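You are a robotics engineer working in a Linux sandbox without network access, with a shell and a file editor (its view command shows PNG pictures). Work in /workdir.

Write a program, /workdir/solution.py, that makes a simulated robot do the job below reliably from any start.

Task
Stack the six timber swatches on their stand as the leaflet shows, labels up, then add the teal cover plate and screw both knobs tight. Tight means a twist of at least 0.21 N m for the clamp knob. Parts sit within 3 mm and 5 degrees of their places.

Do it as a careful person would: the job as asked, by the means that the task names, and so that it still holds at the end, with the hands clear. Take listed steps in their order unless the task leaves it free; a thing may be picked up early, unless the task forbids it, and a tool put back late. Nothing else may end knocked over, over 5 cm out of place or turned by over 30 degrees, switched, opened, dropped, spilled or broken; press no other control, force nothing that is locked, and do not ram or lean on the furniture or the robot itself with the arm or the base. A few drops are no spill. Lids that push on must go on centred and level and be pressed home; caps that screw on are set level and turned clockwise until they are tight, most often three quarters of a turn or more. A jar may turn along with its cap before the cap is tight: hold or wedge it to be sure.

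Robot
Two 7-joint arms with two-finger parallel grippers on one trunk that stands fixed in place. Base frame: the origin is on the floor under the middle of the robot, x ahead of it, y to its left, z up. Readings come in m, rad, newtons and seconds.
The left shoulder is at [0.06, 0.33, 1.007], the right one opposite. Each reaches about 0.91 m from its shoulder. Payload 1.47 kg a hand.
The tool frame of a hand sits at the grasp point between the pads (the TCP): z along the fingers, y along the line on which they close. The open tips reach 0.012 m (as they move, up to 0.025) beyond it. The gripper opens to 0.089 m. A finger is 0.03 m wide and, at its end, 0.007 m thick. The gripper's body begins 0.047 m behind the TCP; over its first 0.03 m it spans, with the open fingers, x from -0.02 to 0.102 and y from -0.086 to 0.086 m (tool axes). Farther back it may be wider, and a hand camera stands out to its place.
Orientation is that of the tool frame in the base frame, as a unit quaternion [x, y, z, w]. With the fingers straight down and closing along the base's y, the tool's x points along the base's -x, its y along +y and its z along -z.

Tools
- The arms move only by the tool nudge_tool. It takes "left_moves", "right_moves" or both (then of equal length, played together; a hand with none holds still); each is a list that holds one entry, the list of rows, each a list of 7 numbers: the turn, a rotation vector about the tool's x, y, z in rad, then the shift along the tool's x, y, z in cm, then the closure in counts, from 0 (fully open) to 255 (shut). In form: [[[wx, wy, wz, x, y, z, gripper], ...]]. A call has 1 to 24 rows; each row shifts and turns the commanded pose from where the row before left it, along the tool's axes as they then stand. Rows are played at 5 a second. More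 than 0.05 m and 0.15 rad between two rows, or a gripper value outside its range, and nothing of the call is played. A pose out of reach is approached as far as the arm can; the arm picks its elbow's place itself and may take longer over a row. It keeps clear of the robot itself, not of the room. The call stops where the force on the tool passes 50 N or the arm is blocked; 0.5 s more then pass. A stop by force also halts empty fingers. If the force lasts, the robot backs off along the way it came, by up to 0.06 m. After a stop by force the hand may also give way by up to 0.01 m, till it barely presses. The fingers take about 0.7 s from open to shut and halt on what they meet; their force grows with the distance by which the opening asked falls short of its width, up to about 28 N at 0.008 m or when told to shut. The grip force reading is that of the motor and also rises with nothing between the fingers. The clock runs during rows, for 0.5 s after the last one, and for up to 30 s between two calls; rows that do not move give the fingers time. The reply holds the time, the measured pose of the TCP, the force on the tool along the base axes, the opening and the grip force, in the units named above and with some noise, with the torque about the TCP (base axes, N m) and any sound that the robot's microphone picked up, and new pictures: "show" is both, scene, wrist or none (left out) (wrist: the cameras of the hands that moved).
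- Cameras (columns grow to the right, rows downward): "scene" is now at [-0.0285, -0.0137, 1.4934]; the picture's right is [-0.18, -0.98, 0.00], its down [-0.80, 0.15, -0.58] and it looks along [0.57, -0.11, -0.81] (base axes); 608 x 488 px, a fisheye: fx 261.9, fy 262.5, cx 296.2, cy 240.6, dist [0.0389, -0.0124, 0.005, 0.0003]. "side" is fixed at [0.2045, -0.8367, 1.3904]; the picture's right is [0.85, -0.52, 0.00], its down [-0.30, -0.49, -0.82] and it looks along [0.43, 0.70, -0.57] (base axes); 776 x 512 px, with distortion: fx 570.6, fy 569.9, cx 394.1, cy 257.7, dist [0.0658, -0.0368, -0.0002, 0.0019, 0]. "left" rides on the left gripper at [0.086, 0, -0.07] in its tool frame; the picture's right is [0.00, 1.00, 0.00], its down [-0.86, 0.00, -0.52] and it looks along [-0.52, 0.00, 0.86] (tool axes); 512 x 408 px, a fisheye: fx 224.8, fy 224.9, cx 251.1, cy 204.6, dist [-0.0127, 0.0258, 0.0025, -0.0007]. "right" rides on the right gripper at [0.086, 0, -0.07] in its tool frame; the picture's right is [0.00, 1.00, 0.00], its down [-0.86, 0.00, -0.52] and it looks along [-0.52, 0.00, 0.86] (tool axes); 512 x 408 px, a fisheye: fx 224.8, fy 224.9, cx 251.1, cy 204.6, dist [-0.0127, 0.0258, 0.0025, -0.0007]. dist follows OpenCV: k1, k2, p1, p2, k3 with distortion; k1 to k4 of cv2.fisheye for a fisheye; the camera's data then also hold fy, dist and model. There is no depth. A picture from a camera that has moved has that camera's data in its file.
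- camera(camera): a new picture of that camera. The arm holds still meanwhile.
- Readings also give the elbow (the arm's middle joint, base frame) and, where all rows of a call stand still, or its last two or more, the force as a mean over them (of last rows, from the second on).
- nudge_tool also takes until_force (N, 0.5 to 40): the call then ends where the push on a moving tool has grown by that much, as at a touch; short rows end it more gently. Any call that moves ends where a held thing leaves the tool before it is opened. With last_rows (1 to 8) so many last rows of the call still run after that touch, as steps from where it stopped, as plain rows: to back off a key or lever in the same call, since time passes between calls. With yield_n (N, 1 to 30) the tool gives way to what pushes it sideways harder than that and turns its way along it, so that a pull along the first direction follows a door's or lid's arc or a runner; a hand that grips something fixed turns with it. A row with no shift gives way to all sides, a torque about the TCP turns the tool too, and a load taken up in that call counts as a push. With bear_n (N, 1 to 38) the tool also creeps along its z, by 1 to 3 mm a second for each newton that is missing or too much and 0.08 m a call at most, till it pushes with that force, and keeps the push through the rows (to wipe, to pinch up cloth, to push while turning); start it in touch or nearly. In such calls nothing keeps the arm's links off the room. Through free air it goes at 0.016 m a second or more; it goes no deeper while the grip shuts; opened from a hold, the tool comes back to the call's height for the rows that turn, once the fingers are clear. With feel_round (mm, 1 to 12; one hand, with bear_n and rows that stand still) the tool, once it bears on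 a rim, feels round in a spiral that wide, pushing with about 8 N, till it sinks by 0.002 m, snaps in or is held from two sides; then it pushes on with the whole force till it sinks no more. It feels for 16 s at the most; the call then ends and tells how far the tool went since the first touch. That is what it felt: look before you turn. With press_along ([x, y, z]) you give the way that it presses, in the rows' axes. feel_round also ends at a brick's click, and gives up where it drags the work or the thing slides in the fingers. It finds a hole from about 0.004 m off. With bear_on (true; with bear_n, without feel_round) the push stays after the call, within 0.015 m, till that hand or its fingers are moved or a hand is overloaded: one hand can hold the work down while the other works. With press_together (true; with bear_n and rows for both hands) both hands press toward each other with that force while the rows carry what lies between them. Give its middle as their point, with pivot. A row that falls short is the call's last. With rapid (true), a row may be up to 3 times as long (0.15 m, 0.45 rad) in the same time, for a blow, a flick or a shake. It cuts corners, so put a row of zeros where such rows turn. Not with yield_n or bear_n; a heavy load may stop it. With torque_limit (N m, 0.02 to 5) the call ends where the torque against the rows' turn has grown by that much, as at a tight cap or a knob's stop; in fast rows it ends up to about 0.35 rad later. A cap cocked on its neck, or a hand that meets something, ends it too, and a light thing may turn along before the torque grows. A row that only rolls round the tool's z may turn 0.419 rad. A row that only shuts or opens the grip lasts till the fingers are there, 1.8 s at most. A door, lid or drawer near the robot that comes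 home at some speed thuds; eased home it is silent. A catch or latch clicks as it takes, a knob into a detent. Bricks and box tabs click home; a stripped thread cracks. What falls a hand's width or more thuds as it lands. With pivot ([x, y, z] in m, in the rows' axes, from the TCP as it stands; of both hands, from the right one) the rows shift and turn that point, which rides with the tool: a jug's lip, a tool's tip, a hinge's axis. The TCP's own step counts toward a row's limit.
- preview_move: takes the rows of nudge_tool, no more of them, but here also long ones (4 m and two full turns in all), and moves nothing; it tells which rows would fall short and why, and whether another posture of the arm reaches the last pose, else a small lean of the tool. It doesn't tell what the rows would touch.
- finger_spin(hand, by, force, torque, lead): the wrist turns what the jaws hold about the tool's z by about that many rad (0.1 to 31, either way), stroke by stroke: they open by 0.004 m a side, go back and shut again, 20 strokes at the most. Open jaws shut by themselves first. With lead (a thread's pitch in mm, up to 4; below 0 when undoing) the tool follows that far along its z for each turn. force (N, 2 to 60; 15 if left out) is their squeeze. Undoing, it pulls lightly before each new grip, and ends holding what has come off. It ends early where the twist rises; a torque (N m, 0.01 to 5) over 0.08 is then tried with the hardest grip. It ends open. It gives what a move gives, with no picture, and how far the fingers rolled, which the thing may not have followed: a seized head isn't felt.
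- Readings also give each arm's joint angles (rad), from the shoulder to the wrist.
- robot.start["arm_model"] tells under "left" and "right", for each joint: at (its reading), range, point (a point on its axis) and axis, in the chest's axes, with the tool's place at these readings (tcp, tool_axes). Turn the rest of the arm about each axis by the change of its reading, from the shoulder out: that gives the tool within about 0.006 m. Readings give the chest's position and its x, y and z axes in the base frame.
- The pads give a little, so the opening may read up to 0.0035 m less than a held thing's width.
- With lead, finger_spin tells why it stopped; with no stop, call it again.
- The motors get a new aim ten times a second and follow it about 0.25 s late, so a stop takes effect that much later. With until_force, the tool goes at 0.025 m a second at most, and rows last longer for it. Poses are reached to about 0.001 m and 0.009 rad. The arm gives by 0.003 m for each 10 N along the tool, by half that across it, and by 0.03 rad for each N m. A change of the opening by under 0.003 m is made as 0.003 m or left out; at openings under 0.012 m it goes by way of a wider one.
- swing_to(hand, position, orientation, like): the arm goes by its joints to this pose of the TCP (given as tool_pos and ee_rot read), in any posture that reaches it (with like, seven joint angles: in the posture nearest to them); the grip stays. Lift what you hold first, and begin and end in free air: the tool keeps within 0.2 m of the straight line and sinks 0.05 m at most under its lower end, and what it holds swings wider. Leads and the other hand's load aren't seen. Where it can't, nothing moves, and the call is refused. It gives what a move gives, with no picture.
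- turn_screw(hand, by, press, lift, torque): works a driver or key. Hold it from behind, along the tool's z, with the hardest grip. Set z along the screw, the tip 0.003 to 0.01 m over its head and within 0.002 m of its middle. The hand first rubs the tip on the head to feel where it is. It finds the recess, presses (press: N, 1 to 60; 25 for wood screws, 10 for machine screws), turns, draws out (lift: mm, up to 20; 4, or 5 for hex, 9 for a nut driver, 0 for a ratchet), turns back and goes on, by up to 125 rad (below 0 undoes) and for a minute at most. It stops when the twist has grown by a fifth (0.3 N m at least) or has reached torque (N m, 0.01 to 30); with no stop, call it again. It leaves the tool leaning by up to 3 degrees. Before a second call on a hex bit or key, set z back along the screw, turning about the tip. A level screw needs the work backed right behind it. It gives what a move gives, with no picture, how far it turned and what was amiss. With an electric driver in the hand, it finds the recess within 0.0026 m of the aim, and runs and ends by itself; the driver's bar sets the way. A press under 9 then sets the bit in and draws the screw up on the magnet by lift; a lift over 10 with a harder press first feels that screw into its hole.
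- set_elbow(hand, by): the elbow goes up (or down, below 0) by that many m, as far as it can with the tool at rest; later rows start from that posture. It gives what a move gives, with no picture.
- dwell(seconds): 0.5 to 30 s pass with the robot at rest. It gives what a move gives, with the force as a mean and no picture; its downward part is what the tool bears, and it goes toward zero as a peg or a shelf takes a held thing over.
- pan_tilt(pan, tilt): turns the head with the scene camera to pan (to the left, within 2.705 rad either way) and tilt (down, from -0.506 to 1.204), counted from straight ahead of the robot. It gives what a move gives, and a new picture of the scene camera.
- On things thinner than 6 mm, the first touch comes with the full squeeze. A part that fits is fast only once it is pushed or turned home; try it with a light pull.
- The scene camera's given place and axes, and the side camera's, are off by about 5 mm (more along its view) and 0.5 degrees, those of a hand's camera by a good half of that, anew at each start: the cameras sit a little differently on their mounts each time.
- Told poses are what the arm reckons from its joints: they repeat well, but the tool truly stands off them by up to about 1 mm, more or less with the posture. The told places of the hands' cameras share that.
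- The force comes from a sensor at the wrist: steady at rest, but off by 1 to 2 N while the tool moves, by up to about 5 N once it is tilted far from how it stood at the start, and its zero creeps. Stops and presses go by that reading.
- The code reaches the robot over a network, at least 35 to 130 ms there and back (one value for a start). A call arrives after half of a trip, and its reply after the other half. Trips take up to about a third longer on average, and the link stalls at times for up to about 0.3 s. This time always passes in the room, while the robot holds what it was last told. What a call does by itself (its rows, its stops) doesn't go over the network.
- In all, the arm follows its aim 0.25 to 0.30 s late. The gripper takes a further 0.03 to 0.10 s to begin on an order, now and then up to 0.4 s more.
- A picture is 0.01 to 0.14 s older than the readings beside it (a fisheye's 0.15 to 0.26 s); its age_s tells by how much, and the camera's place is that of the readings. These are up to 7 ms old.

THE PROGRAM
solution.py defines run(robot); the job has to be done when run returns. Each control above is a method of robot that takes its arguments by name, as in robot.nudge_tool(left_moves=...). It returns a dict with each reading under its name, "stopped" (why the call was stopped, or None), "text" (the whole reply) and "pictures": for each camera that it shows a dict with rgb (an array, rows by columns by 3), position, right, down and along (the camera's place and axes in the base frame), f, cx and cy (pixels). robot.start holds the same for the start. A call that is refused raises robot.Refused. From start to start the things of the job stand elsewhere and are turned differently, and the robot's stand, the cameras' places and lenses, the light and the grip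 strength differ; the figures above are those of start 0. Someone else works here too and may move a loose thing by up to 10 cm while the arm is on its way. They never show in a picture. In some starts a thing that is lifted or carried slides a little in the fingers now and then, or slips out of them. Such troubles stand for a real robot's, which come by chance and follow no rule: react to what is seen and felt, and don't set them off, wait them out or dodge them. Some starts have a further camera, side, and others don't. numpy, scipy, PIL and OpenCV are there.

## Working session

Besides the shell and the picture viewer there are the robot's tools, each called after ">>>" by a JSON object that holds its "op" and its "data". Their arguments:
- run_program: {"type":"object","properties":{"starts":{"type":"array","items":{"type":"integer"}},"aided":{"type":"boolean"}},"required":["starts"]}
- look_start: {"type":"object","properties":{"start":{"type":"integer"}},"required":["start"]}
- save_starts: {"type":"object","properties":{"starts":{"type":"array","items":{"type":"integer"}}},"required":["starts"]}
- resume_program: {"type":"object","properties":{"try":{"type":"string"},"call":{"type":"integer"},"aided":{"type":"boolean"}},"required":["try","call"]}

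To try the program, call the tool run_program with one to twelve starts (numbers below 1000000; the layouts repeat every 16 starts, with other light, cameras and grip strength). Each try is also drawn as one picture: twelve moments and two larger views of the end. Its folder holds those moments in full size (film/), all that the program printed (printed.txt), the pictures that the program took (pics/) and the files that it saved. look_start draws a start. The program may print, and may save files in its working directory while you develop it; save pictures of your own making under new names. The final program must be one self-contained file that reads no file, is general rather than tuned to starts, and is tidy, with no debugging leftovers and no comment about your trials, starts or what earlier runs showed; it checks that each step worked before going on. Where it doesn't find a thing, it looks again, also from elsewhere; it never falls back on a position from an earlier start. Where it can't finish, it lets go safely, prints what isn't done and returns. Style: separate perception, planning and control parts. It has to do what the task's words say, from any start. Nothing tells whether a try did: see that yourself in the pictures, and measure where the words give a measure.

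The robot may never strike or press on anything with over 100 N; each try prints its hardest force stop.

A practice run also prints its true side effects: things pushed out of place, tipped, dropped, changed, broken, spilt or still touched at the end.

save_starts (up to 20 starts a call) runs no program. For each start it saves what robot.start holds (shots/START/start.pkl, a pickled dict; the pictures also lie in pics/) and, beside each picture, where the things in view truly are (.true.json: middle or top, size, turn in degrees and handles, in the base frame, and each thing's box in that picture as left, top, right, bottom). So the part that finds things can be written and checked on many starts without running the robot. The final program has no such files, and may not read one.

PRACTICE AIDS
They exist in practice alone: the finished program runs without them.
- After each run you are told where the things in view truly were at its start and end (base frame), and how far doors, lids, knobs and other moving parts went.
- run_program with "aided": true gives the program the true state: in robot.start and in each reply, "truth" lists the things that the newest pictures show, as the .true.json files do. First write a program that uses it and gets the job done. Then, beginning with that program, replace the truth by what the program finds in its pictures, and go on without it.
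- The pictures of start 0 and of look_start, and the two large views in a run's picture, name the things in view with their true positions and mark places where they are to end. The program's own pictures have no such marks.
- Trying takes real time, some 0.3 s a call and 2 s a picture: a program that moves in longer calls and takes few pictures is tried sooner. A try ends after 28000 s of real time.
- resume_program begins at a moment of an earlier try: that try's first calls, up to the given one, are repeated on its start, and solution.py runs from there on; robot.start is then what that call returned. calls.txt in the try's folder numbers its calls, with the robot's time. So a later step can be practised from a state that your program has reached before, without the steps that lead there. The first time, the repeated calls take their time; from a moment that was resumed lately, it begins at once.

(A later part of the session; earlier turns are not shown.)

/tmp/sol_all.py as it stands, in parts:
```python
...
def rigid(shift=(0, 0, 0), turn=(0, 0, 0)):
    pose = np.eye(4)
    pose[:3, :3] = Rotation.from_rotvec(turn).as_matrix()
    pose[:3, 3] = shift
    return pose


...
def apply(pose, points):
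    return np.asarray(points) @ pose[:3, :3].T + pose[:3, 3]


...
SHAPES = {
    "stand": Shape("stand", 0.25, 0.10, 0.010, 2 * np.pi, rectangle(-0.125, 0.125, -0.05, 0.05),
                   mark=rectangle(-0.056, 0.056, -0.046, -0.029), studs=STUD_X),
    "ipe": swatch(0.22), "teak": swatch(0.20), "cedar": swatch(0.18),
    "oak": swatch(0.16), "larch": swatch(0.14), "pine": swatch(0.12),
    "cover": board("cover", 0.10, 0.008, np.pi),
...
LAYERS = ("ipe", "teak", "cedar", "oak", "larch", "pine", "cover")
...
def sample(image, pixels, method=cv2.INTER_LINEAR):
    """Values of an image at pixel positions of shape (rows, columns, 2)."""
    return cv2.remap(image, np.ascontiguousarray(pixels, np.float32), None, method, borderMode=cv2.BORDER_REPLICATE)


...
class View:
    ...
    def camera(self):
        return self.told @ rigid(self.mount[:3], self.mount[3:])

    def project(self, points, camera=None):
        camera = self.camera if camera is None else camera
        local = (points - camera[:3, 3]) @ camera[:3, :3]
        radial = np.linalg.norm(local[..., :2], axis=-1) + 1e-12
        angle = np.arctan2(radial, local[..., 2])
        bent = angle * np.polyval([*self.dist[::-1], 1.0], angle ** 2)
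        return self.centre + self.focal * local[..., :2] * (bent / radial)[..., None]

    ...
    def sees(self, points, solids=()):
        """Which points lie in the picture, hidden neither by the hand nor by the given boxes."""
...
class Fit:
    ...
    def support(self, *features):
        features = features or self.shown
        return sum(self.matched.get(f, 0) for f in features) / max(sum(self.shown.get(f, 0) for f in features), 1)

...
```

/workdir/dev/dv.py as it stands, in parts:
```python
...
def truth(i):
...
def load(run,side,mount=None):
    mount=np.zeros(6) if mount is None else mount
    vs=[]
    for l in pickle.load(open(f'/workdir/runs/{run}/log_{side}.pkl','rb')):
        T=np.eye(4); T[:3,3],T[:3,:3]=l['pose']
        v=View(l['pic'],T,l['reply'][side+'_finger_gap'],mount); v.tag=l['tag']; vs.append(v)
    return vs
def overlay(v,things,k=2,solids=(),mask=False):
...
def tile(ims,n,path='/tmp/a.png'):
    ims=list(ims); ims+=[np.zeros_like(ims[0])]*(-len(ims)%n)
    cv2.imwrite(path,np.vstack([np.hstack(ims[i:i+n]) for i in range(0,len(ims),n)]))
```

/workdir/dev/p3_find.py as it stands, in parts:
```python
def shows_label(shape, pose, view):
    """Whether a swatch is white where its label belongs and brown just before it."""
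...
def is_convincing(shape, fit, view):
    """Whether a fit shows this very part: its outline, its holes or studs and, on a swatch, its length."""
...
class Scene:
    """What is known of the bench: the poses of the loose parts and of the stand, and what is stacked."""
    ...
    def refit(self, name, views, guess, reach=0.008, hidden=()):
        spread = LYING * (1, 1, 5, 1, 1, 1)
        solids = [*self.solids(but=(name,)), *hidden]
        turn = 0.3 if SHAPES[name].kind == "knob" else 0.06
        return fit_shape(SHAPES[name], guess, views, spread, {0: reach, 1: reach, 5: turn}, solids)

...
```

```bash
cd /workdir; cat dev/p2_calib.py; cat dev/p3_find.py; cat dev/dv.py; cat dev/t4.py; cat dev/t5.py; cat dev/xlib.py
```

```text
def calibrate(views, poses, bench, bench_spread):
    """Adjusts a hand camera's mount, the bench height and the parts' places until all views agree.

    Updates the views' mount and `poses` in place and returns the bench height.
    """
    mount, names, seed = views[0].mount, list(poses), bench
    jitter = np.zeros((len(views), 3))     # each told hand position is a little off
    spread = np.concatenate([[0.003] * 3, [0.006] * 3, [bench_spread], [0.01, 0.01, 0.1] * len(names),
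                             np.full(jitter.size, 0.0003)])

    def unpack(step):
        moves, wobble = np.split(step[7:], [3 * len(names)])
        placed = {name: level(poses[name][:3, 3] + (dx, dy, step[6]), yaw_of(poses[name]) + turn)
                  for name, (dx, dy, turn) in zip(names, moves.reshape(-1, 3))}
        return mount + step[:6], placed, jitter + wobble.reshape(-1, 3)

    def residuals(step):
        new_mount, placed, wobble = unpack(step)
        cameras = [shifted(view.told @ rigid(new_mount[:3], new_mount[3:]), w) for view, w in zip(views, wobble)]
        return np.concatenate([edges.misses(placed[name], cameras[i]) for i, name, edges in matches])

    for search in ({0: 0.009, 1: 0.009, 5: 0.04}, {0: 0.003, 1: 0.003, 5: 0.02}):
        matches = []
        for i, view in enumerate(views):
            for name in names:
                fit = fit_shape(SHAPES[name], poses[name], [view], LYING * (1, 1, 8, 1, 1, 1), search)
                if fit.count() >= 30 and fit.support() > 0.7:
                    edges = visible_edges(SHAPES[name], fit.pose, view)
                    edges.measure(fit.pose, 1.5)
                    matches.append((i, name, edges))
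        if not matches:
            break
        weights = np.concatenate([edges.weight for _, _, edges in matches]) / 4
        for _ in range(2):
            offset = np.concatenate([mount, [bench - seed], np.zeros(3 * len(names)), jitter.ravel()])
            step = robust_step(residuals, len(spread), weights, spread, offset)
            mount[:], placed, jitter = unpack(step)
            poses.update(placed)
            bench += step[6]
    calibrate.dbg = jitter, residuals(0 * step), matches
    return bench


def shows_label(shape, pose, view):
    """Whether a swatch is white where its label belongs and brown just before it."""
    def blueness(x):
        points = np.array([[[x + dx, y, 0.0] for y in np.linspace(-0.015, 0.015, 11)] for dx in (-0.002, 0, 0.002)])
        colour = sample(view.rgb, view.project(apply(pose, points))).mean((0, 1)) + 6
        return np.log(colour[2] / colour[0])

    return blueness(shape.mark[:, 0].mean()) - blueness(shape.mark[0, 0] - 0.009) > 0.15


def is_convincing(shape, fit, view):
    """Whether a fit shows this very part: its outline, its holes or studs and, on a swatch, its length."""
    if fit.count() < 20 or fit.support() < 0.65:
        return False
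    if shape.kind == "stand":
        return fit.count("stud", "mark") >= 8 and fit.support("stud", "mark") > 0.55
    if shape.kind == "knob":
        return fit.count("side") >= 8 and fit.support("side") > 0.7
    if fit.count("hole") < 24 or fit.support("hole") < 0.68:
        return False
    return shape.kind == "cover" or (fit.count("mark") >= 5 and fit.support("mark") > 0.6
                                     and shows_label(shape, fit.pose, view))


# ---- Finding parts by colour on a plan of the bench ----

class BenchPlan:
    """Views merged into a plan from above that tells for each cell how much it looks like each material."""
    CELL = 0.003

    def __init__(self, views, height):
        self.height = height
        self.cells = np.stack(np.meshgrid(np.arange(0.38, 0.98, self.CELL), np.arange(-0.85, 0.65, self.CELL), [height],
                                          indexing="ij"), -1)[:, :, 0]
        total, weights = 0, 1e-6
        for view in views:
            seen = view.sees(self.cells)
            weight = seen * unit(view.camera[:3, 3] - self.cells)[..., 2] ** 6
            colours = sample(cv2.GaussianBlur(view.rgb, (0, 0), 0.8), view.project(self.cells))
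            total, weights = total + weight[..., None] * self.classify(colours, seen), weights + weight
        shares = (total / weights[..., None]).astype(np.float32)
        self.share = dict(zip(("bench", "swatch", "cover", "stand"), np.moveaxis(shares, -1, 0)))
        self.share["knob"] = self.share["stand"]

    @staticmethod
    def classify(colours, seen):
        """Colour ratios are taken relative to the pale blue bench top, which cancels the colour cast."""
        red, green, blue = np.moveaxis(np.log(colours + 6), -1, 0)
        blueness, greenness = blue - red, green - (red + blue) / 2
        bright = seen & (blue > np.percentile(blue[seen], 50))
        top = bright & (blueness >= np.percentile(blueness[bright], 60))
        blueness, greenness, lightness = (x - np.median(x[top]) for x in (blueness, greenness, green))
        teal = ramp(greenness, 0.025, 0.06) * ramp(blueness, -0.3, -0.2)
        wood = ramp(blueness, -0.3, -0.42)
        grey = ramp(blueness, -0.08, -0.14) * (1 - wood) * (1 - teal) * ramp(lightness, 0.1, 0.0)
        bench = ramp(blueness, -0.14, -0.08) * (1 - teal) * ramp(lightness, -1.2, -0.8)
        return np.stack([bench, wood, teal, grey], -1)

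    def bench_outline(self):
        """Corners of the bench top, anticlockwise."""
        mask = cv2.morphologyEx((self.share["bench"] > 0.6).astype(np.uint8), cv2.MORPH_OPEN, np.ones((5, 5), np.uint8))
        _, labels, stats, _ = cv2.connectedComponentsWithStats(mask)
        top = self.cells[labels == 1 + stats[1:, cv2.CC_STAT_AREA].argmax()]
        return cv2.convexHull(top[:, :2].astype(np.float32))[:, 0].astype(float)

    def candidates(self, shape, outline, taken, count):
        """Likely poses of a shape on the bench top, best first, away from the parts in `taken`."""
        material = self.share[shape.kind].copy()
        for other, pose in taken:
            local = np.abs(apply(inverse(pose), self.cells))
            material[(local[..., 0] < other.length / 2 + 0.003) & (local[..., 1] < other.width / 2 + 0.003)] = 0
        reach = int(np.hypot(shape.length, shape.width) / 2 / self.CELL) + 5
        offsets = np.moveaxis(np.mgrid[-reach:reach + 1, -reach:reach + 1], 0, -1) * self.CELL
        yaws = np.arange(0, min(shape.symmetry, np.pi), np.radians(15 if shape.kind == "knob" else 5))
        responses = []
        for yaw in yaws:
            beyond = np.abs(offsets @ level((0, 0, 0), yaw)[:2, :2]) - (shape.length / 2, shape.width / 2)
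            inside, rim = beyond.max(-1) < 0, (beyond.max(-1) > 0.003) & (beyond.max(-1) < 0.012)
            ends = rim & (beyond[..., 1] < 0)
            kernel = inside / inside.sum() - 0.5 * rim / rim.sum() - 0.3 * ends / ends.sum()
            responses.append(cv2.filter2D(material, -1, kernel, borderType=cv2.BORDER_CONSTANT))
        best, best_yaw = np.max(responses, 0) * (depth_inside(outline, self.cells) > 0), yaws[np.argmax(responses, 0)]
        for _ in range(count):
            cell = np.unravel_index(best.argmax(), best.shape)
            if best[cell] < 0.25:
                return
            yield self.cells[cell][:2], best_yaw[cell]
            best[np.linalg.norm(self.cells - self.cells[cell], axis=-1) < 0.03] = 0


class Scene:
    """What is known of the bench: the poses of the loose parts and of the stand, and what is stacked."""

    def __init__(self):
        self.bench = BENCH_HEIGHT
        self.outline = None
        self.poses = {}
        self.stacked = []

    def solids(self, but=()):
        """Boxes of everything that lies about or is stacked."""
        poses = dict(self.poses)
        if "stand" in poses:
            poses.update({name: poses["stand"] @ seat(name) for name in self.stacked})
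        return [solid(SHAPES[name], pose) for name, pose in poses.items() if name not in but]

    def refit(self, name, views, guess, reach=0.008, hidden=()):
        spread = LYING * (1, 1, 5, 1, 1, 1)
        solids = [*self.solids(but=(name,)), *hidden]
        turn = 0.3 if SHAPES[name].kind == "knob" else 0.06
        return fit_shape(SHAPES[name], guess, views, spread, {0: reach, 1: reach, 5: turn}, solids)

    def find(self, names, views):
        """Searches the views for parts whose places are not known, and enters those that are found."""
        plan = BenchPlan(views, self.bench + 0.011)
        if self.outline is None:
            self.outline = plan.bench_outline()
        for name in names:
            shape = SHAPES[name]
            taken = [(SHAPES[other], pose) for other, pose in self.poses.items()]
            best = None
            for place, yaw in plan.candidates(shape, self.outline, taken, 4):
                for end in (0, np.pi) if shape.symmetry > np.pi else (0,):
                    guess = level((*place, self.bench + shape.height), yaw + end)
                    fit = self.best_in_one_view(name, views, guess)
                    if fit and (best is None or fit.support() > best.support()):
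                        best = fit
            if best:
                self.poses[name] = best.pose

    def best_in_one_view(self, name, views, guess):
        """The convincing fit from the nearest view that gives one."""
        for view in sorted(views, key=lambda v: np.linalg.norm(v.camera[:3, 3] - guess[:3, 3]))[:2]:
            fit = self.refit(name, [view], guess, 0.015)
            if is_convincing(SHAPES[name], fit, view):
                return fit
        return None


import pickle, json, glob, sys, os
src=''.join(open(f'/workdir/dev/{f}').read() for f in sorted(os.listdir('/workdir/dev')) if f[0]=='p' and f[1].isdigit() and f.endswith('.py'))
open('/tmp/sol_all.py','w').write(src)
exec(compile(src,'/tmp/sol_all.py','exec'))
np.set_printoptions(precision=4, suppress=True, linewidth=200)
def truth(i):
    th={}
    for f in glob.glob(f'/workdir/shots/{i%16}/pics/*.true.json'):
        for t in json.load(open(f))['things']: th[(t['name'],tuple(t['centre']))]=t
    out={}; k=0
    for key in sorted(th):
        t=th[key]; n=t['name'].split()[0]
        if n=='swatch': n='stand'
        if n=='clamp': n=KNOBS[k]; k+=1
        out[n]=level([*t['centre'][:2],.74+SHAPES[n].height],np.radians(t['yaw']))
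    return out
def load(run,side,mount=None):
    mount=np.zeros(6) if mount is None else mount
    vs=[]
    for l in pickle.load(open(f'/workdir/runs/{run}/log_{side}.pkl','rb')):
        T=np.eye(4); T[:3,3],T[:3,:3]=l['pose']
        v=View(l['pic'],T,l['reply'][side+'_finger_gap'],mount); v.tag=l['tag']; vs.append(v)
    return vs
def overlay(v,things,k=2,solids=(),mask=False):
    im=cv2.resize(v.rgb[...,::-1].astype(np.uint8),None,fx=k,fy=k,interpolation=cv2.INTER_CUBIC)
    for n,T in things.items():
        e=visible_edges(SHAPES[n],T,v,solids)
        for q in e.pixels(T): cv2.circle(im,tuple(np.round(((q+.5)*k-.5)*16).astype(int)),16,(0,0,255),-1,cv2.LINE_AA,4)
    if mask:
        a=np.stack(np.meshgrid(np.linspace(-1.3,1.3,130),np.linspace(-1,1,100)),-1).reshape(-1,2); r=np.linalg.norm(a,axis=1,keepdims=True)
        X=apply(v.camera,np.hstack([a/r*np.sin(r),np.cos(r)])*.3)
        for q in v.project(X[~v.sees(X,solids)]): cv2.circle(im,tuple(np.round(q*k).astype(int)),1,(0,255,0),-1)
    return im
def tile(ims,n,path='/tmp/a.png'):
    ims=list(ims); ims+=[np.zeros_like(ims[0])]*(-len(ims)%n)
    cv2.imwrite(path,np.vstack([np.hstack(ims[i:i+n]) for i in range(0,len(ims),n)]))
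from dv import *
import time
for s in (0,2,3,4,5,6,9,10,11,12):
    R=load(f'004_start{s}','right'); L=load(f'004_start{s}','left'); T=truth(s)
    sc=Scene(); t0=time.time(); sc.find(list(SHAPES),R[:2]+L[:1]); out=[]
    for n in SHAPES:
        if n not in sc.poses: out.append(n+' MISSING'); continue
        t=min([T[k] for k in T if SHAPES[k] is SHAPES[n]],key=lambda t:distance(t,sc.poses[n]))
        out.append('%s %.0f/%.0f'%(n[:4],distance(t,sc.poses[n])*1000,np.degrees(wrap(yaw_of(t)-yaw_of(sc.poses[n]),SHAPES[n].symmetry))))
    print(s,round(time.time()-t0,1),' '.join(out),sc.outline.min(0),sc.outline.max(0))
from dv import *
def show(f): return {k:(int(f.shown[k]),round(float(f.support(k)),2)) for k in map(str,f.shown)}
# wrong-identity and reversed hypotheses must never convince
bad=0;tot=0;miss=0;good=0
for s in (0,2,3,4,5,6,9,10,11,12):
    R=load(f'004_start{s}','right'); L=load(f'004_start{s}','left'); T=truth(s); sc=Scene()
    for n in LAYERS[:6]:
        for v in sorted(R+L,key=lambda v: np.linalg.norm(v.camera[:3,3]-T[n][:3,3]))[:3]:
            for m in LAYERS[:6]:
                for flip in (0,1):
                    for end in (-1,1):
                        g=T[n]@rigid((end*(SHAPES[n].length-SHAPES[m].length)/2,0,0),(0,0,flip*np.pi))
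                        f=sc.refit(m,[v],g,.015); c=is_convincing(SHAPES[m],f,v)
                        if m==n and not flip: good+=1; miss+=not c
                        else:
                            tot+=1
                            if c: bad+=1; print(s,n,m,flip,end,show(f))
print(bad,tot,miss,good)
import numpy as np, pickle, time, os
from scipy.spatial.transform import Rotation as Rot
np.set_printoptions(precision=4, suppress=True, linewidth=200)
def wrap(a): return (a+np.pi)%(2*np.pi)-np.pi
def ori(yaw, tilt=0.0):
    x=np.array([np.cos(yaw),np.sin(yaw),0]); z=np.array([0,0,-1.]); y=np.cross(z,x)
    return np.stack([x,y,z],1)@Rot.from_rotvec([0,tilt,0]).as_matrix()
def ext(g): return .0253-.055+np.sqrt(.055**2-((g-.018)/2)**2)
def counts(g): return float(np.clip(255*(1-g/.0888),0,255))
D=np.radians
class H:
    def __init__(s,robot,side):
        s.r=robot; s.side=side; s.last=robot.start; s.sync(); s.grip=0; s.log=[]
        s.sh=np.array([.06,.33 if side=='left' else -.33])
    def sync(s): s.p,s.R=s.meas()
    def meas(s): return np.array(s.last[s.side+'_tool_pos']),Rot.from_quat(s.last[s.side+'_ee_rot']).as_matrix()
    def head(s,p): return np.arctan2(p[1]-s.sh[1],p[0]-s.sh[0])
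    def rows(s,p,R,step=.04,rstep=.14):
        yaw=lambda M: np.arctan2(-M[0,1]*-1,-M[1,1])
        y0,y1=yaw(s.R),yaw(R)
        q7=s.last[s.side+'_joint angles'][6]*(1 if s.side=='left' else -1)
        rel0=q7+wrap(y0-s.head(s.p)-q7); rel1=wrap(y1-s.head(p))
        dy=(s.head(p)+rel1)-(s.head(s.p)+rel0)
        w=Rot.from_matrix((Rot.from_rotvec([0,0,dy]).as_matrix()@s.R).T@R).as_rotvec()
        n=max(1,int(np.ceil(max(np.linalg.norm(p-s.p)/step,(abs(dy)+np.linalg.norm(w))/rstep))))
        out=[]; Rc=s.R.copy()
        for i in range(1,n+1):
            Rn=Rot.from_rotvec([0,0,dy*i/n]).as_matrix()@s.R@Rot.from_rotvec(w*i/n).as_matrix()
            out.append([*Rot.from_matrix(Rc.T@Rn).as_rotvec(),*(100*Rc.T@(p-s.p)/n),s.grip]); Rc=Rn
        return [[float(v) for v in r] for r in out]
    def play(s,rows,**kw):
        for i in range(0,len(rows),24):
            s.last=s.r.nudge_tool(**{s.side+'_moves':[rows[i:i+24]]},**kw)
            if s.last['stopped']: break
        return s.last
    def rep(s,tag):
        mp,mR=s.meas(); L=s.last; k=s.side
        print(tag,s.p,'e',((mp-s.p)*1000).round(1),(Rot.from_matrix(s.R.T@mR).as_rotvec()*1000).round(0),'F',L[k+'_ft_force'],L[k+'_ft_torque'],'g',L[k+'_finger_gap'],L[k+'_finger_force'],'t',L['time'],(L['stopped'] or '')[:90],{a:b for a,b in L.items() if 'sound' in a or 'hear' in a})
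    def go(s,p,R=None,step=.04,gap=None,tag='go',still=0,**kw):
        p=np.array(p,float); R=s.R if R is None else R
        if gap is not None: s.grip=counts(gap)
        s.play(s.rows(p,R,step)+[[0,0,0,0,0,0,s.grip]]*still,**kw)
        s.p,s.R=p,R
        if tag: s.rep(tag)
        if s.last['stopped']: s.sync()
        return s.last
    def up(s,dz,**kw): return s.go(s.p+[0,0,dz],**kw)
    def jaw(s,gap,**kw): return s.go(s.p,gap=gap,tag='jaw',**kw)
    def snap(s,tag=''):
        r=s.go(s.p,tag=None,still=1,show='wrist'); p=r['pictures'][s.side]
        s.log.append(dict(tag=tag,pic=p,pose=s.meas(),reply={k:v for k,v in r.items() if k!='pictures'}))
        pickle.dump(s.log,open(f'log_{s.side}.pkl','wb'))
        return r
def things(reply,name): return [t for t in reply['truth'] if name in t['name']]
```

View /workdir/start0/pics/000_side.png

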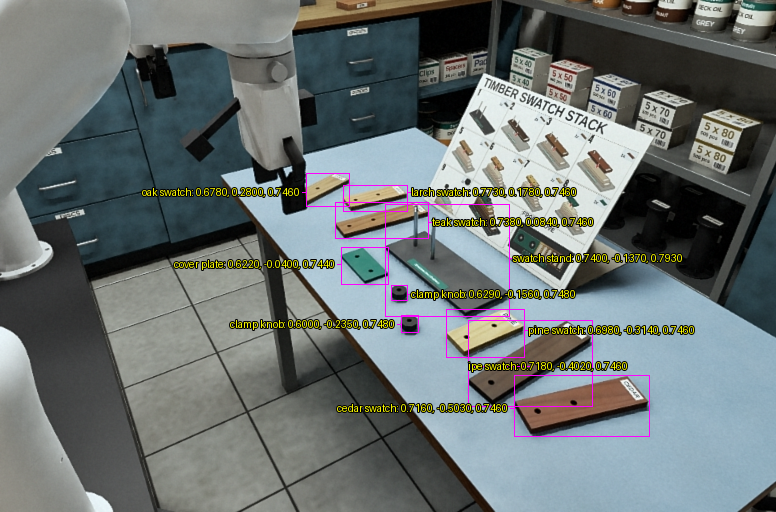

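```bash
cd /workdir; cat dev/e2.py; cat dev/kin.py; cat runs/003_start0/printed.txt | cut -c1-220; ls runs/003_start0 runs/003_start0/pics | head -60
```

```text
def run(robot):
    h=H(robot,'right'); S=robot.start
    h.go([.56,-.2,.95],ori(0)); print(h.last['right_joint angles'])
    h.snap('survey')
    for (t,to,w) in [(things(S,'knob')[0],(.55,-.16),.028),(things(S,'knob')[1],(.55,-.25),.028),(things(S,'cover')[0],(.55,-.03),.05)]:
        c=np.array(t['centre']); R=ori(D(t['yaw']))
        z=.74+ext(w)+.001
        h.go([c[0],c[1],.82],R,gap=w+.014); h.snap('pre '+t['name'])
        h.go([c[0],c[1],z]); h.jaw(0); h.snap('grip'); h.up(.03,still=3); h.snap('lifted')
        h.go([*to,h.p[2]]); h.go([*to,z-.002],step=.004,until_force=3); h.jaw(w+.014); h.up(.06)
    st=things(S,'stand')[0]; c=np.array(st['centre']); a=D(st['yaw']); u=np.array([np.cos(a),np.sin(a),0])
    m=c-.062*u; m[2]=.80; R=ori(a+np.pi/2,D(30))
    h.go([.62,-.1,.9],ori(a+np.pi/2),gap=.085); h.snap('stand')
    h.go(m-.07*R[:,2]+[0,0,.02],R); h.snap('tilt'); print(h.last['right_joint angles'])
    h.go(m,step=.01,until_force=5); h.snap('at studs'); h.jaw(0)
    for i in range(4): h.go(h.p+[-.012,0,0],step=.003,tag='drag')
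    h.snap('dragged'); print(things(h.last,'stand'))
    for i in range(3): h.up(.003,step=.001,still=3,tag='lift')
    h.up(-.009,step=.001,still=3)
    h.jaw(.085); h.go(h.p-.07*R[:,2]); h.go([.62,-.1,.92],ori(0)); h.snap('after'); print(things(h.last,'stand'))
import pickle, json, glob, numpy as np
from scipy.spatial.transform import Rotation as Rot
def truth(i):
    th={}
    for f in glob.glob(f'/workdir/shots/{i}/pics/*.true.json'):
        for t in json.load(open(f))['things']:
            th[(t['name'],tuple(t['centre']))]=t
    return [th[k] for k in sorted(th)]
def start(i): return pickle.load(open(f'/workdir/shots/{i}/start.pkl','rb'))
go [ 0.56 -0.2   0.95] e [-0.1  0.3 -0.1] [ 0. -2.  0.] F [-0.2, -0.1, 0.1] [0.01, -0.03, 0.0] g 0.0888 0.1 t 5.2  {}
[1.131, 0.283, -0.963, 1.874, 0.258, 1.117, 0.07]
go [ 0.629 -0.156  0.82 ] e [-0.6  0.1 -0.2] [-3.  6.  3.] F [-0.5, 0.2, -0.1] [-0.01, -0.09, 0.0] g 0.0424 0.0 t 9.3  {}
go [ 0.629  -0.156   0.7661] e [0.1 0.1 0.5] [-1.  4. -1.] F [0.1, -0.2, 0.0] [0.03, -0.01, 0.01] g 0.0424 0.0 t 11.4  {}
jaw [ 0.629  -0.156   0.7661] e [-0.5  0.   0. ] [-1.  4. -1.] F [-0.2, -0.2, 0.1] [0.02, -0.04, 0.0] g 0.0284 27.9 t 12.7  {}
go [ 0.629  -0.156   0.7961] e [-0.2  0.   0.2] [-1.  4. -1.] F [-0.2, 0.1, -0.2] [-0.01, -0.03, 0.0] g 0.0284 27.8 t 15.2  {}
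go [ 0.55   -0.16    0.7961] e [-1.   0.5  0.3] [-1.  4. -1.] F [-0.3, 0.0, -0.4] [0.01, -0.04, 0.0] g 0.0284 27.6 t 17.3  {}
go [ 0.55   -0.16    0.7641] e [-0.1  0.3  2. ] [-1.  4. -1.] F [0.1, -0.2, 0.4] [0.02, -0.01, 0.0] g 0.0284 28.1 t 19.9 stopped in row 9 (right hand): the force on the tool changed by as much as was asked; the  {}
jaw [ 0.5499 -0.1597  0.7661] e [0. 0. 0.] [0. 0. 0.] F [-0.2, -0.1, 0.1] [0.02, -0.03, 0.0] g 0.0424 0.2 t 21.4  {}
go [ 0.5499 -0.1597  0.8261] e [-0.5 -0.2  0.7] [0. 0. 0.] F [-0.3, -0.2, 0.1] [0.04, -0.04, 0.0] g 0.0424 0.0 t 22.4  {}
go [ 0.6   -0.235  0.82 ] e [ 0.1 -0.5 -0.3] [-3. -2. -3.] F [-0.1, -0.1, 0.0] [0.02, -0.01, 0.0] g 0.0424 0.0 t 23.8  {}
go [ 0.6    -0.235   0.7661] e [ 0.1 -0.1  0.1] [-3. -2. -3.] F [-0.1, -0.3, 0.1] [0.04, -0.03, 0.0] g 0.0424 0.1 t 25.9  {}
jaw [ 0.6    -0.235   0.7661] e [-0.1  0.   0.1] [-2. -1. -3.] F [-0.2, 0.0, 0.1] [0.0, -0.03, 0.0] g 0.0284 28.4 t 27.2  {}
go [ 0.6    -0.235   0.7961] e [-0.4 -0.2 -0.4] [-3. -2. -3.] F [0.0, -0.1, -0.2] [0.02, -0.01, -0.01] g 0.0284 28.5 t 29.7  {}
go [ 0.55   -0.25    0.7961] e [-0.4  0.2 -0.1] [-2. -1. -3.] F [0.0, -0.3, -0.2] [0.05, 0.0, -0.01] g 0.0284 28.2 t 31.8  {}
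go [ 0.55   -0.25    0.7641] e [-0.2  0.1  1.8] [-2. -1. -3.] F [-0.1, -0.2, 0.4] [0.03, -0.01, 0.0] g 0.0284 27.8 t 34.5 stopped in row 9 (right hand): the force on the tool changed by as much as was asked; the  {}
jaw [ 0.5498 -0.2499  0.7659] e [ 0.   0.  -0.1] [0. 0. 0.] F [0.2, -0.2, 0.1] [0.03, 0.02, 0.0] g 0.0424 0.0 t 35.5  {}
go [ 0.5498 -0.2499  0.8259] e [-0.2 -0.3  0.3] [0. 0. 0.] F [0.2, 0.0, -0.1] [0.01, 0.01, -0.01] g 0.0424 0.0 t 36.7  {}
go [ 0.622 -0.04   0.82 ] e [ 0.2 -0.3 -0.3] [-3.  0.  2.] F [-0.1, 0.0, 0.1] [0.01, -0.02, 0.0] g 0.0644 0.1 t 38.7  {}
go [ 0.622  -0.04    0.7639] e [ 1.7 -0.7  1.1] [-1. -1.  2.] F [0.0, -0.1, 0.2] [0.02, -0.01, 0.0] g 0.0644 0.0 t 40.8  {}
jaw [ 0.622  -0.04    0.7639] e [ 0.6 -1.   0.6] [-1. -1.  2.] F [0.2, -0.1, 0.1] [0.01, 0.02, 0.0] g 0.05 27.6 t 42.6  {}
go [ 0.622  -0.04    0.7939] e [ 0.7 -0.4  0.3] [-1. -1.  2.] F [-0.1, 0.1, -0.3] [0.0, -0.01, -0.01] g 0.05 27.8 t 45.1  {}
go [ 0.55   -0.03    0.7939] e [ 0.7 -0.1  0.6] [-3.  0.  2.] F [-0.1, 0.0, -0.2] [0.02, -0.02, 0.0] g 0.05 28.0 t 47.4  {}
go [ 0.55   -0.03    0.7619] e [1.4 0.2 2.7] [-3.  0.  2.] F [0.0, -0.1, 0.2] [-0.01, -0.02, 0.0] g 0.05 27.8 t 50.1 stopped in row 9 (right hand): the force on the tool changed by as much as was asked; the  {}
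jaw [ 0.5514 -0.0298  0.7646] e [-0.1  0.1  0. ] [0. 0. 0.] F [-0.1, -0.2, 0.2] [0.03, -0.02, 0.0] g 0.064 0.0 t 51.1  {}
go [ 0.5514 -0.0298  0.8246] e [-1.6  0.  -0.9] [0. 0. 0.] F [-0.3, -0.3, -0.1] [0.04, -0.05, 0.0] g 0.064 0.1 t 52.1  {}
go [ 0.62 -0.1   0.9 ] e [-1.3 -1.1 -0.2] [-0.  2.  1.] F [-0.2, -0.1, 0.1] [0.01, -0.03, 0.0] g 0.0848 0.1 t 55.2  {}
go [ 0.7029 -0.0763  0.8806] e [-1.7 -0.3 -0. ] [0. 2. 2.] F [0.0, 0.0, 0.1] [0.01, 0.0, 0.0] g 0.0848 0.1 t 57.8  {}
[1.063, 0.723, -0.763, 1.71, 0.55, 0.429, 0.072]
go [ 0.7378 -0.075   0.8   ] e [-0.6 -0.7  0.2] [0. 2. 2.] F [-0.1, -0.2, 0.3] [0.03, 0.0, 0.02] g 0.0848 0.0 t 63.0  {}
jaw [ 0.7378 -0.075   0.8   ] e [-0.7 -0.9  0.3] [0. 2. 2.] F [0.8, -0.3, 0.3] [0.1, -0.03, 0.34] g 0.0636 28.2 t 65.7  {}
drag [ 0.7258 -0.075   0.8   ] e [ 2.1 -0.8  0.1] [ 1.  9. -2.] F [6.7, 0.8, 0.3] [0.01, -0.09, 0.04] g 0.0636 27.6 t 67.4  {}
drag [ 0.7138 -0.075   0.8   ] e [ 2.1 -1.1  0. ] [2. 9. 2.] F [8.0, 1.5, 0.3] [0.12, 0.01, 0.16] g 0.0636 26.9 t 69.0  {}
drag [ 0.7018 -0.075   0.8   ] e [ 2.2 -1.5  0.2] [2. 9. 4.] F [5.4, -0.3, 0.3] [0.24, -0.02, 0.02] g 0.0628 26.0 t 70.7  {}
drag [ 0.6898 -0.075   0.8   ] e [ 2.1 -2.5  1. ] [-4. 11. 17.] F [6.8, -0.2, 0.3] [0.14, -0.08, -0.17] g 0.062 23.3 t 72.3  {}
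[{'name': 'swatch stand', 'centre': [0.715, -0.137, 0.793], 'size': [0.25, 0.1, 0.106], 'yaw': -76.0, 'tilt': 0, 'foot_top_z': [0.74, 0.846]}]
lift [ 0.6898 -0.075   0.803 ] e [ 0.7 -2.7 -1.8] [-6.  3. 17.] F [4.3, -0.9, -2.2] [0.22, 0.01, -0.11] g 0.062 23.0 t 75.4  {}
lift [ 0.6898 -0.075   0.806 ] e [-0.8 -2.6 -4.6] [-3. -3. 14.] F [2.9, -0.6, -5.1] [0.09, 0.02, -0.45] g 0.062 23.1 t 77.5  {}
lift [ 0.6898 -0.075   0.809 ] e [-1.6 -2.9 -6.9] [-4. -8. 13.] F [-0.4, -2.8, -11.0] [0.17, 0.14, -0.32] g 0.062 22.5 t 79.6  {}
go [ 0.6898 -0.075   0.8   ] e [-1.4 -2.9  2.2] [-4.  0. 17.] F [-6.6, -5.8, 0.1] [0.29, 0.2, -0.31] g 0.0616 22.6 t 82.8  {}
jaw [ 0.6898 -0.075   0.8   ] e [-1.  -2.6  2.6] [-4.  0. 28.] F [0.1, -0.2, 0.4] [0.03, 0.03, 0.01] g 0.0856 0.1 t 84.7  {}
go [ 0.6549 -0.0763  0.8606] e [-1.3 -0.1 -1.3] [ 1.  7. -2.] F [0.3, -0.1, 0.3] [0.01, 0.06, 0.01] g 0.0856 0.1 t 85.9  {}
go [ 0.62 -0.1   0.92] e [-1.7  0.  -0.4] [4. 6. 4.] F [0.0, 0.3, 0.2] [-0.03, -0.01, 0.0] g 0.0856 0.1 t 87.4  {}
[{'name': 'swatch stand', 'centre': [0.713, -0.137, 0.793], 'size': [0.25, 0.1, 0.106], 'yaw': -75.0, 'tilt': 0, 'foot_top_z': [0.74, 0.846]}]
runs/003_start0:
calls.txt
film
film.png
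log_right.pkl
pics
printed.txt
solution.py

runs/003_start0/pics:
000_left.json
000_left.png
000_right.json
000_right.png
000_scene.json
000_scene.png
000_side.json
000_side.png
003_right.json
003_right.png
005_right.json
005_right.png
009_right.json
009_right.png
011_right.json
011_right.png
019_right.json
019_right.png
023_right.json
023_right.png
025_right.json
025_right.png
032_right.json
032_right.png
036_right.json
036_right.png
039_right.json
039_right.png
046_right.json
046_right.png
049_right.json
049_right.png
052_right.json
052_right.png
059_right.json
059_right.png
069_right.json
069_right.png
```

```bash
cd /workdir/dev; python - <<'E'
import re
s=open('p3_find.py').read()
a=s.index('def shows_label'); b=s.index('def is_convincing')
new='''def shows_label(shape, pose, view):
    """Whether a swatch is brown from end to label and white on the label; this pins down its length."""
    def blueness(xs):
        points = apply(pose, [[[x, y, 0.0] for y in (-0.016, -0.012, -0.008, 0.008, 0.012, 0.016)] for x in xs])
        colour = sample(view.rgb, view.project(points)).mean(1) + 6
        return np.log(colour[:, 2] / colour[:, 0])[view.sees(points).all(1)]

    start = shape.mark[0, 0]
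    wood = blueness(np.arange(start - 0.006, -shape.length / 2 + 0.006, -0.004))
    label = blueness(start + np.array([0.004, 0.0065, 0.009]))
    if len(wood) < 6 or not len(label):
        return False
    step = label.mean() - np.median(wood)
    shows_label.dbg = step, (wood.max() - np.median(wood)) / step
    return step > 0.15 and wood.max() - np.median(wood) < 0.55 * step


'''
open('p3_find.py','w').write(s[:a]+new+s[b:])
E
cat > t5.py <<'E'
from dv import *
def show(f): return {k:(int(f.shown[k]),round(float(f.support(k)),2)) for k in map(str,f.shown)}
bad=0;tot=0;miss=0;good=0; G=[]
for s in (0,2,3,4,5,6,9,10,11,12):
    R=load(f'004_start{s}','right'); L=load(f'004_start{s}','left'); T=truth(s); sc=Scene()
    for n in LAYERS[:6]:
        for v in sorted(R+L,key=lambda v: np.linalg.norm(v.camera[:3,3]-T[n][:3,3]))[:3]:
            for m in LAYERS[:6]:
                for flip in (0,1):
                    for end in (-1,1,2) if flip else (-1,1):
                        off=end*(SHAPES[n].length-SHAPES[m].length)/2 if end<2 else -SHAPES[n].length/2+.1-SHAPES[m].length/2
                        g=T[n]@rigid((off,0,0),(0,0,flip*np.pi)); shows_label.dbg=None
                        f=sc.refit(m,[v],g,.015); c=is_convincing(SHAPES[m],f,v)
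                        if m==n and not flip:
                            good+=1; miss+=not c
                            if shows_label.dbg: G.append([*shows_label.dbg,f.support('mark'),f.support('hole'),f.support()])
                        else:
                            tot+=1
                            if c: bad+=1; print(s,n,m,flip,end,show(f),shows_label.dbg)
print(bad,tot,miss,good); print(np.percentile(G,[0,2,10,50,90,98,100],axis=0))
E
python t5.py; python t4.py; python - <<'E'
import pickle, numpy as np
for i in range(0,16,3):
    s=pickle.load(open(f'/workdir/shots/{i}/start.pkl','rb')); print(s['chest position'], s['left_tool_pos'], s['right_tool_pos'], s['right_ee_rot'])
print(s['arm_model']['right']); p=s['pictures']['right']; print({k:v for k,v in p.items() if k!='rgb'})
E
```

```text
0 larch pine 1 -1 {'side': (48, 0.85), 'hole': (32, 1.0), 'hole end': (10, 0.0), 'mark': (11, 0.64)} (np.float32(0.53059334), np.float32(0.0641045))
0 larch pine 1 2 {'side': (48, 0.85), 'hole': (32, 1.0), 'hole end': (10, 0.0), 'mark': (11, 0.64)} (np.float32(0.53052354), np.float32(0.06415641))
2 larch pine 1 -1 {'side': (48, 0.91), 'hole': (32, 1.0), 'hole end': (10, 0.0), 'mark': (11, 0.67)} (np.float32(0.5278143), np.float32(0.030091962))
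2 larch pine 1 2 {'side': (48, 0.89), 'hole': (32, 1.0), 'hole end': (10, 0.0), 'mark': (11, 0.67)} (np.float32(0.5277743), np.float32(0.03032853))
4 teak ipe 0 -1 {'side': (116, 0.92), 'hole': (32, 1.0), 'hole end': (10, 1.0), 'mark': (11, 0.64)} (np.float32(0.8587778), np.float32(0.0343093))
4 teak ipe 0 1 {'side': (116, 0.92), 'hole': (32, 0.97), 'hole end': (10, 1.0), 'mark': (11, 0.64)} (np.float32(0.85901225), np.float32(0.03443295))
4 oak pine 1 -1 {'side': (24, 0.88), 'hole': (32, 1.0), 'hole end': (10, 0.0), 'mark': (11, 0.69)} (np.float32(0.59905124), np.float32(0.034207903))
4 oak pine 1 2 {'side': (24, 0.88), 'hole': (32, 1.0), 'hole end': (10, 0.0), 'mark': (11, 0.68)} (np.float32(0.59877473), np.float32(0.03493763))
5 larch pine 1 -1 {'side': (48, 0.89), 'hole': (32, 1.0), 'hole end': (10, 0.0), 'mark': (11, 0.64)} (np.float32(0.56530625), np.float32(0.037453085))
5 larch pine 1 2 {'side': (48, 0.89), 'hole': (32, 1.0), 'hole end': (10, 0.0), 'mark': (11, 0.64)} (np.float32(0.5652924), np.float32(0.037722718))
6 oak pine 1 2 {'side': (24, 0.83), 'hole': (32, 1.0), 'hole end': (10, 0.0), 'mark': (11, 0.64)} (np.float32(0.4929526), np.float32(0.059747435))
9 oak pine 1 2 {'side': (70, 0.86), 'hole': (32, 1.0), 'hole end': (4, 0.0), 'mark': (11, 0.64)} (np.float32(0.69774264), np.float32(0.06084368))
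9 oak pine 1 -1 {'side': (48, 0.9), 'hole': (32, 1.0), 'hole end': (10, 0.0), 'mark': (11, 0.64)} (np.float32(0.5292605), np.float32(0.10062427))
9 oak pine 1 2 {'side': (48, 0.9), 'hole': (32, 1.0), 'hole end': (10, 0.0), 'mark': (11, 0.64)} (np.float32(0.5291649), np.float32(0.10106361))
10 cedar pine 1 2 {'side': (48, 0.57), 'hole': (32, 1.0), 'hole end': (10, 0.01), 'mark': (11, 0.64)} (np.float32(0.94582564), np.float32(0.14260803))
11 oak pine 1 -1 {'side': (24, 0.83), 'hole': (32, 1.0), 'hole end': (10, 0.0), 'mark': (11, 0.66)} (np.float32(0.4668883), np.float32(0.07229233))
11 oak pine 1 2 {'side': (24, 0.83), 'hole': (32, 1.0), 'hole end': (10, 0.0), 'mark': (11, 0.66)} (np.float32(0.46680027), np.float32(0.07260143))
12 cedar pine 1 -1 {'side': (48, 0.8), 'hole': (32, 1.0), 'hole end': (10, 0.0), 'mark': (11, 0.64)} (np.float32(0.89472497), np.float32(0.12047836))
12 cedar pine 1 2 {'side': (48, 0.8), 'hole': (32, 1.0), 'hole end': (10, 0.0), 'mark': (11, 0.64)} (np.float32(0.89469856), np.float32(0.12106564))
19 5040 156 360
[[0.3197 0.0168 0.6364 0.9062 0.7565]
 [0.3235 0.0184 0.8182 0.9375 0.8696]
 [0.3489 0.0269 0.9091 1.     0.9749]
 [0.5254 0.0781 1.     1.     1.    ]
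 [0.6632 0.163  1.     1.     1.    ]
 [0.6756 0.2073 1.     1.     1.    ]
 [0.6913 0.2372 1.     1.     1.    ]]
0 3.9 stan 4/-0 ipe 4/0 teak 4/0 ceda 4/-0 oak 4/1 larc 5/0 pine 4/-0 cove 4/0 firs 4/-13 seco 4/-20 [ 0.509 -0.697] [0.962 0.476]
2 3.9 stan 2/-0 ipe 2/0 teak 4/-0 ceda 1/-0 oak 5/0 larc 6/0 pine 4/-0 cove 3/1 firs 2/18 seco 2/-3 [ 0.515 -0.697] [0.962 0.491]
3 3.7 stan 1/0 ipe 1/0 teak 1/-0 ceda 2/-0 oak 2/-0 larc 1/0 pine 1/-0 cove 1/-0 firs 1/-17 seco 1/-15 [ 0.515 -0.7  ] [0.965 0.473]
4 3.7 stan 1/0 ipe 1/0 teak 1/-0 ceda 1/0 oak 2/-0 larc 2/-0 pine 1/-0 cove 1/-0 firs 1/11 seco 2/20 [ 0.515 -0.697] [0.962 0.482]
5 3.7 stan 3/-0 ipe 4/-1 teak 1/0 ceda 4/-1 oak 1/-0 larc 2/0 pine 3/-0 cove 3/-0 firs 4/-4 seco 4/22 [ 0.515 -0.697] [0.965 0.479]
6 3.7 stan 2/0 ipe 1/0 teak 2/0 ceda 2/0 oak 3/-0 larc 2/-0 pine 2/-0 cove 2/-1 firs 2/-17 seco 2/-11 [ 0.515 -0.703] [0.965 0.473]
9 3.7 stan 1/-1 ipe 1/0 teak 6/0 ceda 1/0 oak 6/-0 larc 5/-0 pine 2/-0 cove 1/0 firs 0/-22 seco 1/17 [ 0.515 -0.697] [0.968 0.476]
10 3.7 stan 1/-1 ipe 1/-0 teak 3/-0 ceda 3/-0 oak 5/-0 larc 4/-0 pine 2/-0 cove 2/-0 firs 1/-18 seco 1/18 [ 0.512 -0.697] [0.965 0.491]
11 3.7 stan 5/0 ipe 4/0 teak 1/-0 ceda 3/0 oak 1/0 larc 1/-0 pine 4/-0 cove 4/-0 firs 5/-20 seco 6/-4 [ 0.512 -0.7  ] [0.968 0.482]
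12 3.8 stan 2/-0 ipe 2/0 teak 3/0 ceda 1/0 oak 3/-0 larc 3/-0 pine 1/-0 cove 2/0 firs 1/-19 seco 2/8 [ 0.512 -0.7  ] [0.965 0.476]
[-0.0001, 0.0002, 1.0072] [0.3609, 0.1502, 1.0913] [0.4262, -0.1808, 1.0305] [0.001, 1.0, 0.0, 0.001]
[-0.0, -0.0002, 1.0071] [0.4323, 0.1662, 1.0383] [0.4206, -0.1938, 1.0345] [0.001, 1.0, 0.0, 0.0]
[-0.0003, -0.0001, 1.007] [0.3728, 0.1217, 1.1115] [0.3976, -0.2365, 1.0948] [0.001, 1.0, 0.0, 0.0]
[0.0001, -0.0001, 1.007] [0.4325, 0.1653, 1.03] [0.3298, -0.6254, 1.0244] [0.001, 1.0, 0.001, 0.0]
[-0.0001, -0.0, 1.0071] [0.4593, 0.6575, 1.0634] [0.4127, -0.2103, 1.0763] [0.001, 1.0, 0.0, 0.001]
[-0.0, 0.0001, 1.0071] [0.4421, 0.1374, 1.0328] [0.3321, -0.6235, 1.1072] [0.001, 1.0, 0.001, 0.0]
{'at': [-0.33144, -0.2817, -0.41137, 1.90223, -0.10978, 1.50029, 2.42304], 'range': [[-3.05433, 3.05433], [-2.02458, 2.05949], [-3.05433, 3.05433], [-0.05236, 3.15905], [-3.05433, 3.05433], [-1.65806, 3.10669], [-3.05433, 3.05433]], 'point': [[0.06, -0.33, 0.0], [0.06, -0.33, 0.0], [-0.017, -0.3035, 0.2815], [0.0199, -0.3384, 0.2948], [0.2751, -0.5739, 0.3471], [0.2751, -0.5739, 0.3471], [0.3322, -0.6238, 0.25]], 'axis': [[0.0, 0.0, 1.0], [0.3254, 0.9456, 0.0], [-0.2628, 0.0904, 0.9606], [0.6615, 0.7417, 0.1112], [0.7497, -0.6579, -0.0716], [0.6597, 0.7515, 0.0019], [0.0004, 0.0021, -1.0]], 'slides': [False, False, False, False, False, False, False], 'tcp': [0.3323, -0.6235, 0.1003], 'tool_axes': [[-1.0, 0.0019, -0.0004], [0.0019, 1.0, 0.0021], [0.0004, 0.0021, -1.0]]}
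{'position': array([ 0.2476, -0.6231,  1.1758]), 'right': array([0.0028, 1.    , 0.0038]), 'down': array([ 0.8563, -0.0044,  0.5165]), 'along': array([ 0.5165,  0.0018, -0.8563]), 'f': 224.8, 'cx': 251.1, 'cy': 204.6, 'fy': 224.9, 'dist': array([-0.0127,  0.0258,  0.0025, -0.0007]), 'model': 'fisheye', 'age_s': 0.211}
```

```bash
cd /workdir/dev; python - <<'E'
s=open('p3_find.py').read()
a=s.index('def shows_label'); b=s.index('def is_convincing')
new='''def shows_label(shape, pose, view):
    """Whether a swatch is white on its label and brown before and beside it; this pins down its length."""
    def blueness(xs, ys):
        points = apply(pose, [[[x, y, 0.0] for y in ys] for x in xs])
        colour = sample(view.rgb, view.project(points)).mean(1) + 6
        return np.log(colour[:, 2] / colour[:, 0])[view.sees(points).all(1)]

    start, across = shape.mark[0, 0], (-0.016, -0.012, -0.008, 0.008, 0.012, 0.016)
    wood = blueness(np.arange(start - 0.006, -shape.length / 2 + 0.006, -0.004), across)
    label, rim = (blueness(start + np.array([0.004, 0.0065, 0.009]), ys) for ys in (across, (-0.022, 0.022)))
    if len(wood) < 6 or not len(label) or not len(rim):
        return False
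    brown = np.median(wood)
    step = label.mean() - brown
    shows_label.dbg = step, (wood.max() - brown) / step, (rim.mean() - brown) / step
    return step > 0.15 and max(wood.max(), rim.mean()) - brown < 0.65 * step


'''
open('p3_find.py','w').write(s[:a]+new+s[b:])
E
python t5.py; cat > t6.py <<'E'
from dv import *
R=load('004_start4','right'); L=load('004_start4','left'); T=truth(4); sc=Scene()
ims=[]
for v in sorted(R+L,key=lambda v: np.linalg.norm(v.camera[:3,3]-T['teak'][:3,3]))[:2]:
    f=sc.refit('teak',[v],T['teak'],.015); ims.append(overlay(v,{'teak':f.pose},k=1.5))
tile(ims,2)
E
python t6.py
```

```text
0 5040 162 360
[[ 0.3197  0.0168 -0.2146  0.6364  0.9062  0.7565]
 [ 0.3234  0.0183 -0.1343  0.8127  0.9356  0.866 ]
 [ 0.3481  0.0285 -0.0121  0.9091  1.      0.9726]
 [ 0.5266  0.078   0.1723  1.      1.      1.    ]
 [ 0.6635  0.163   0.3245  1.      1.      1.    ]
 [ 0.6756  0.2075  0.4466  1.      1.      1.    ]
 [ 0.6913  0.2372  0.5679  1.      1.      1.    ]]
```

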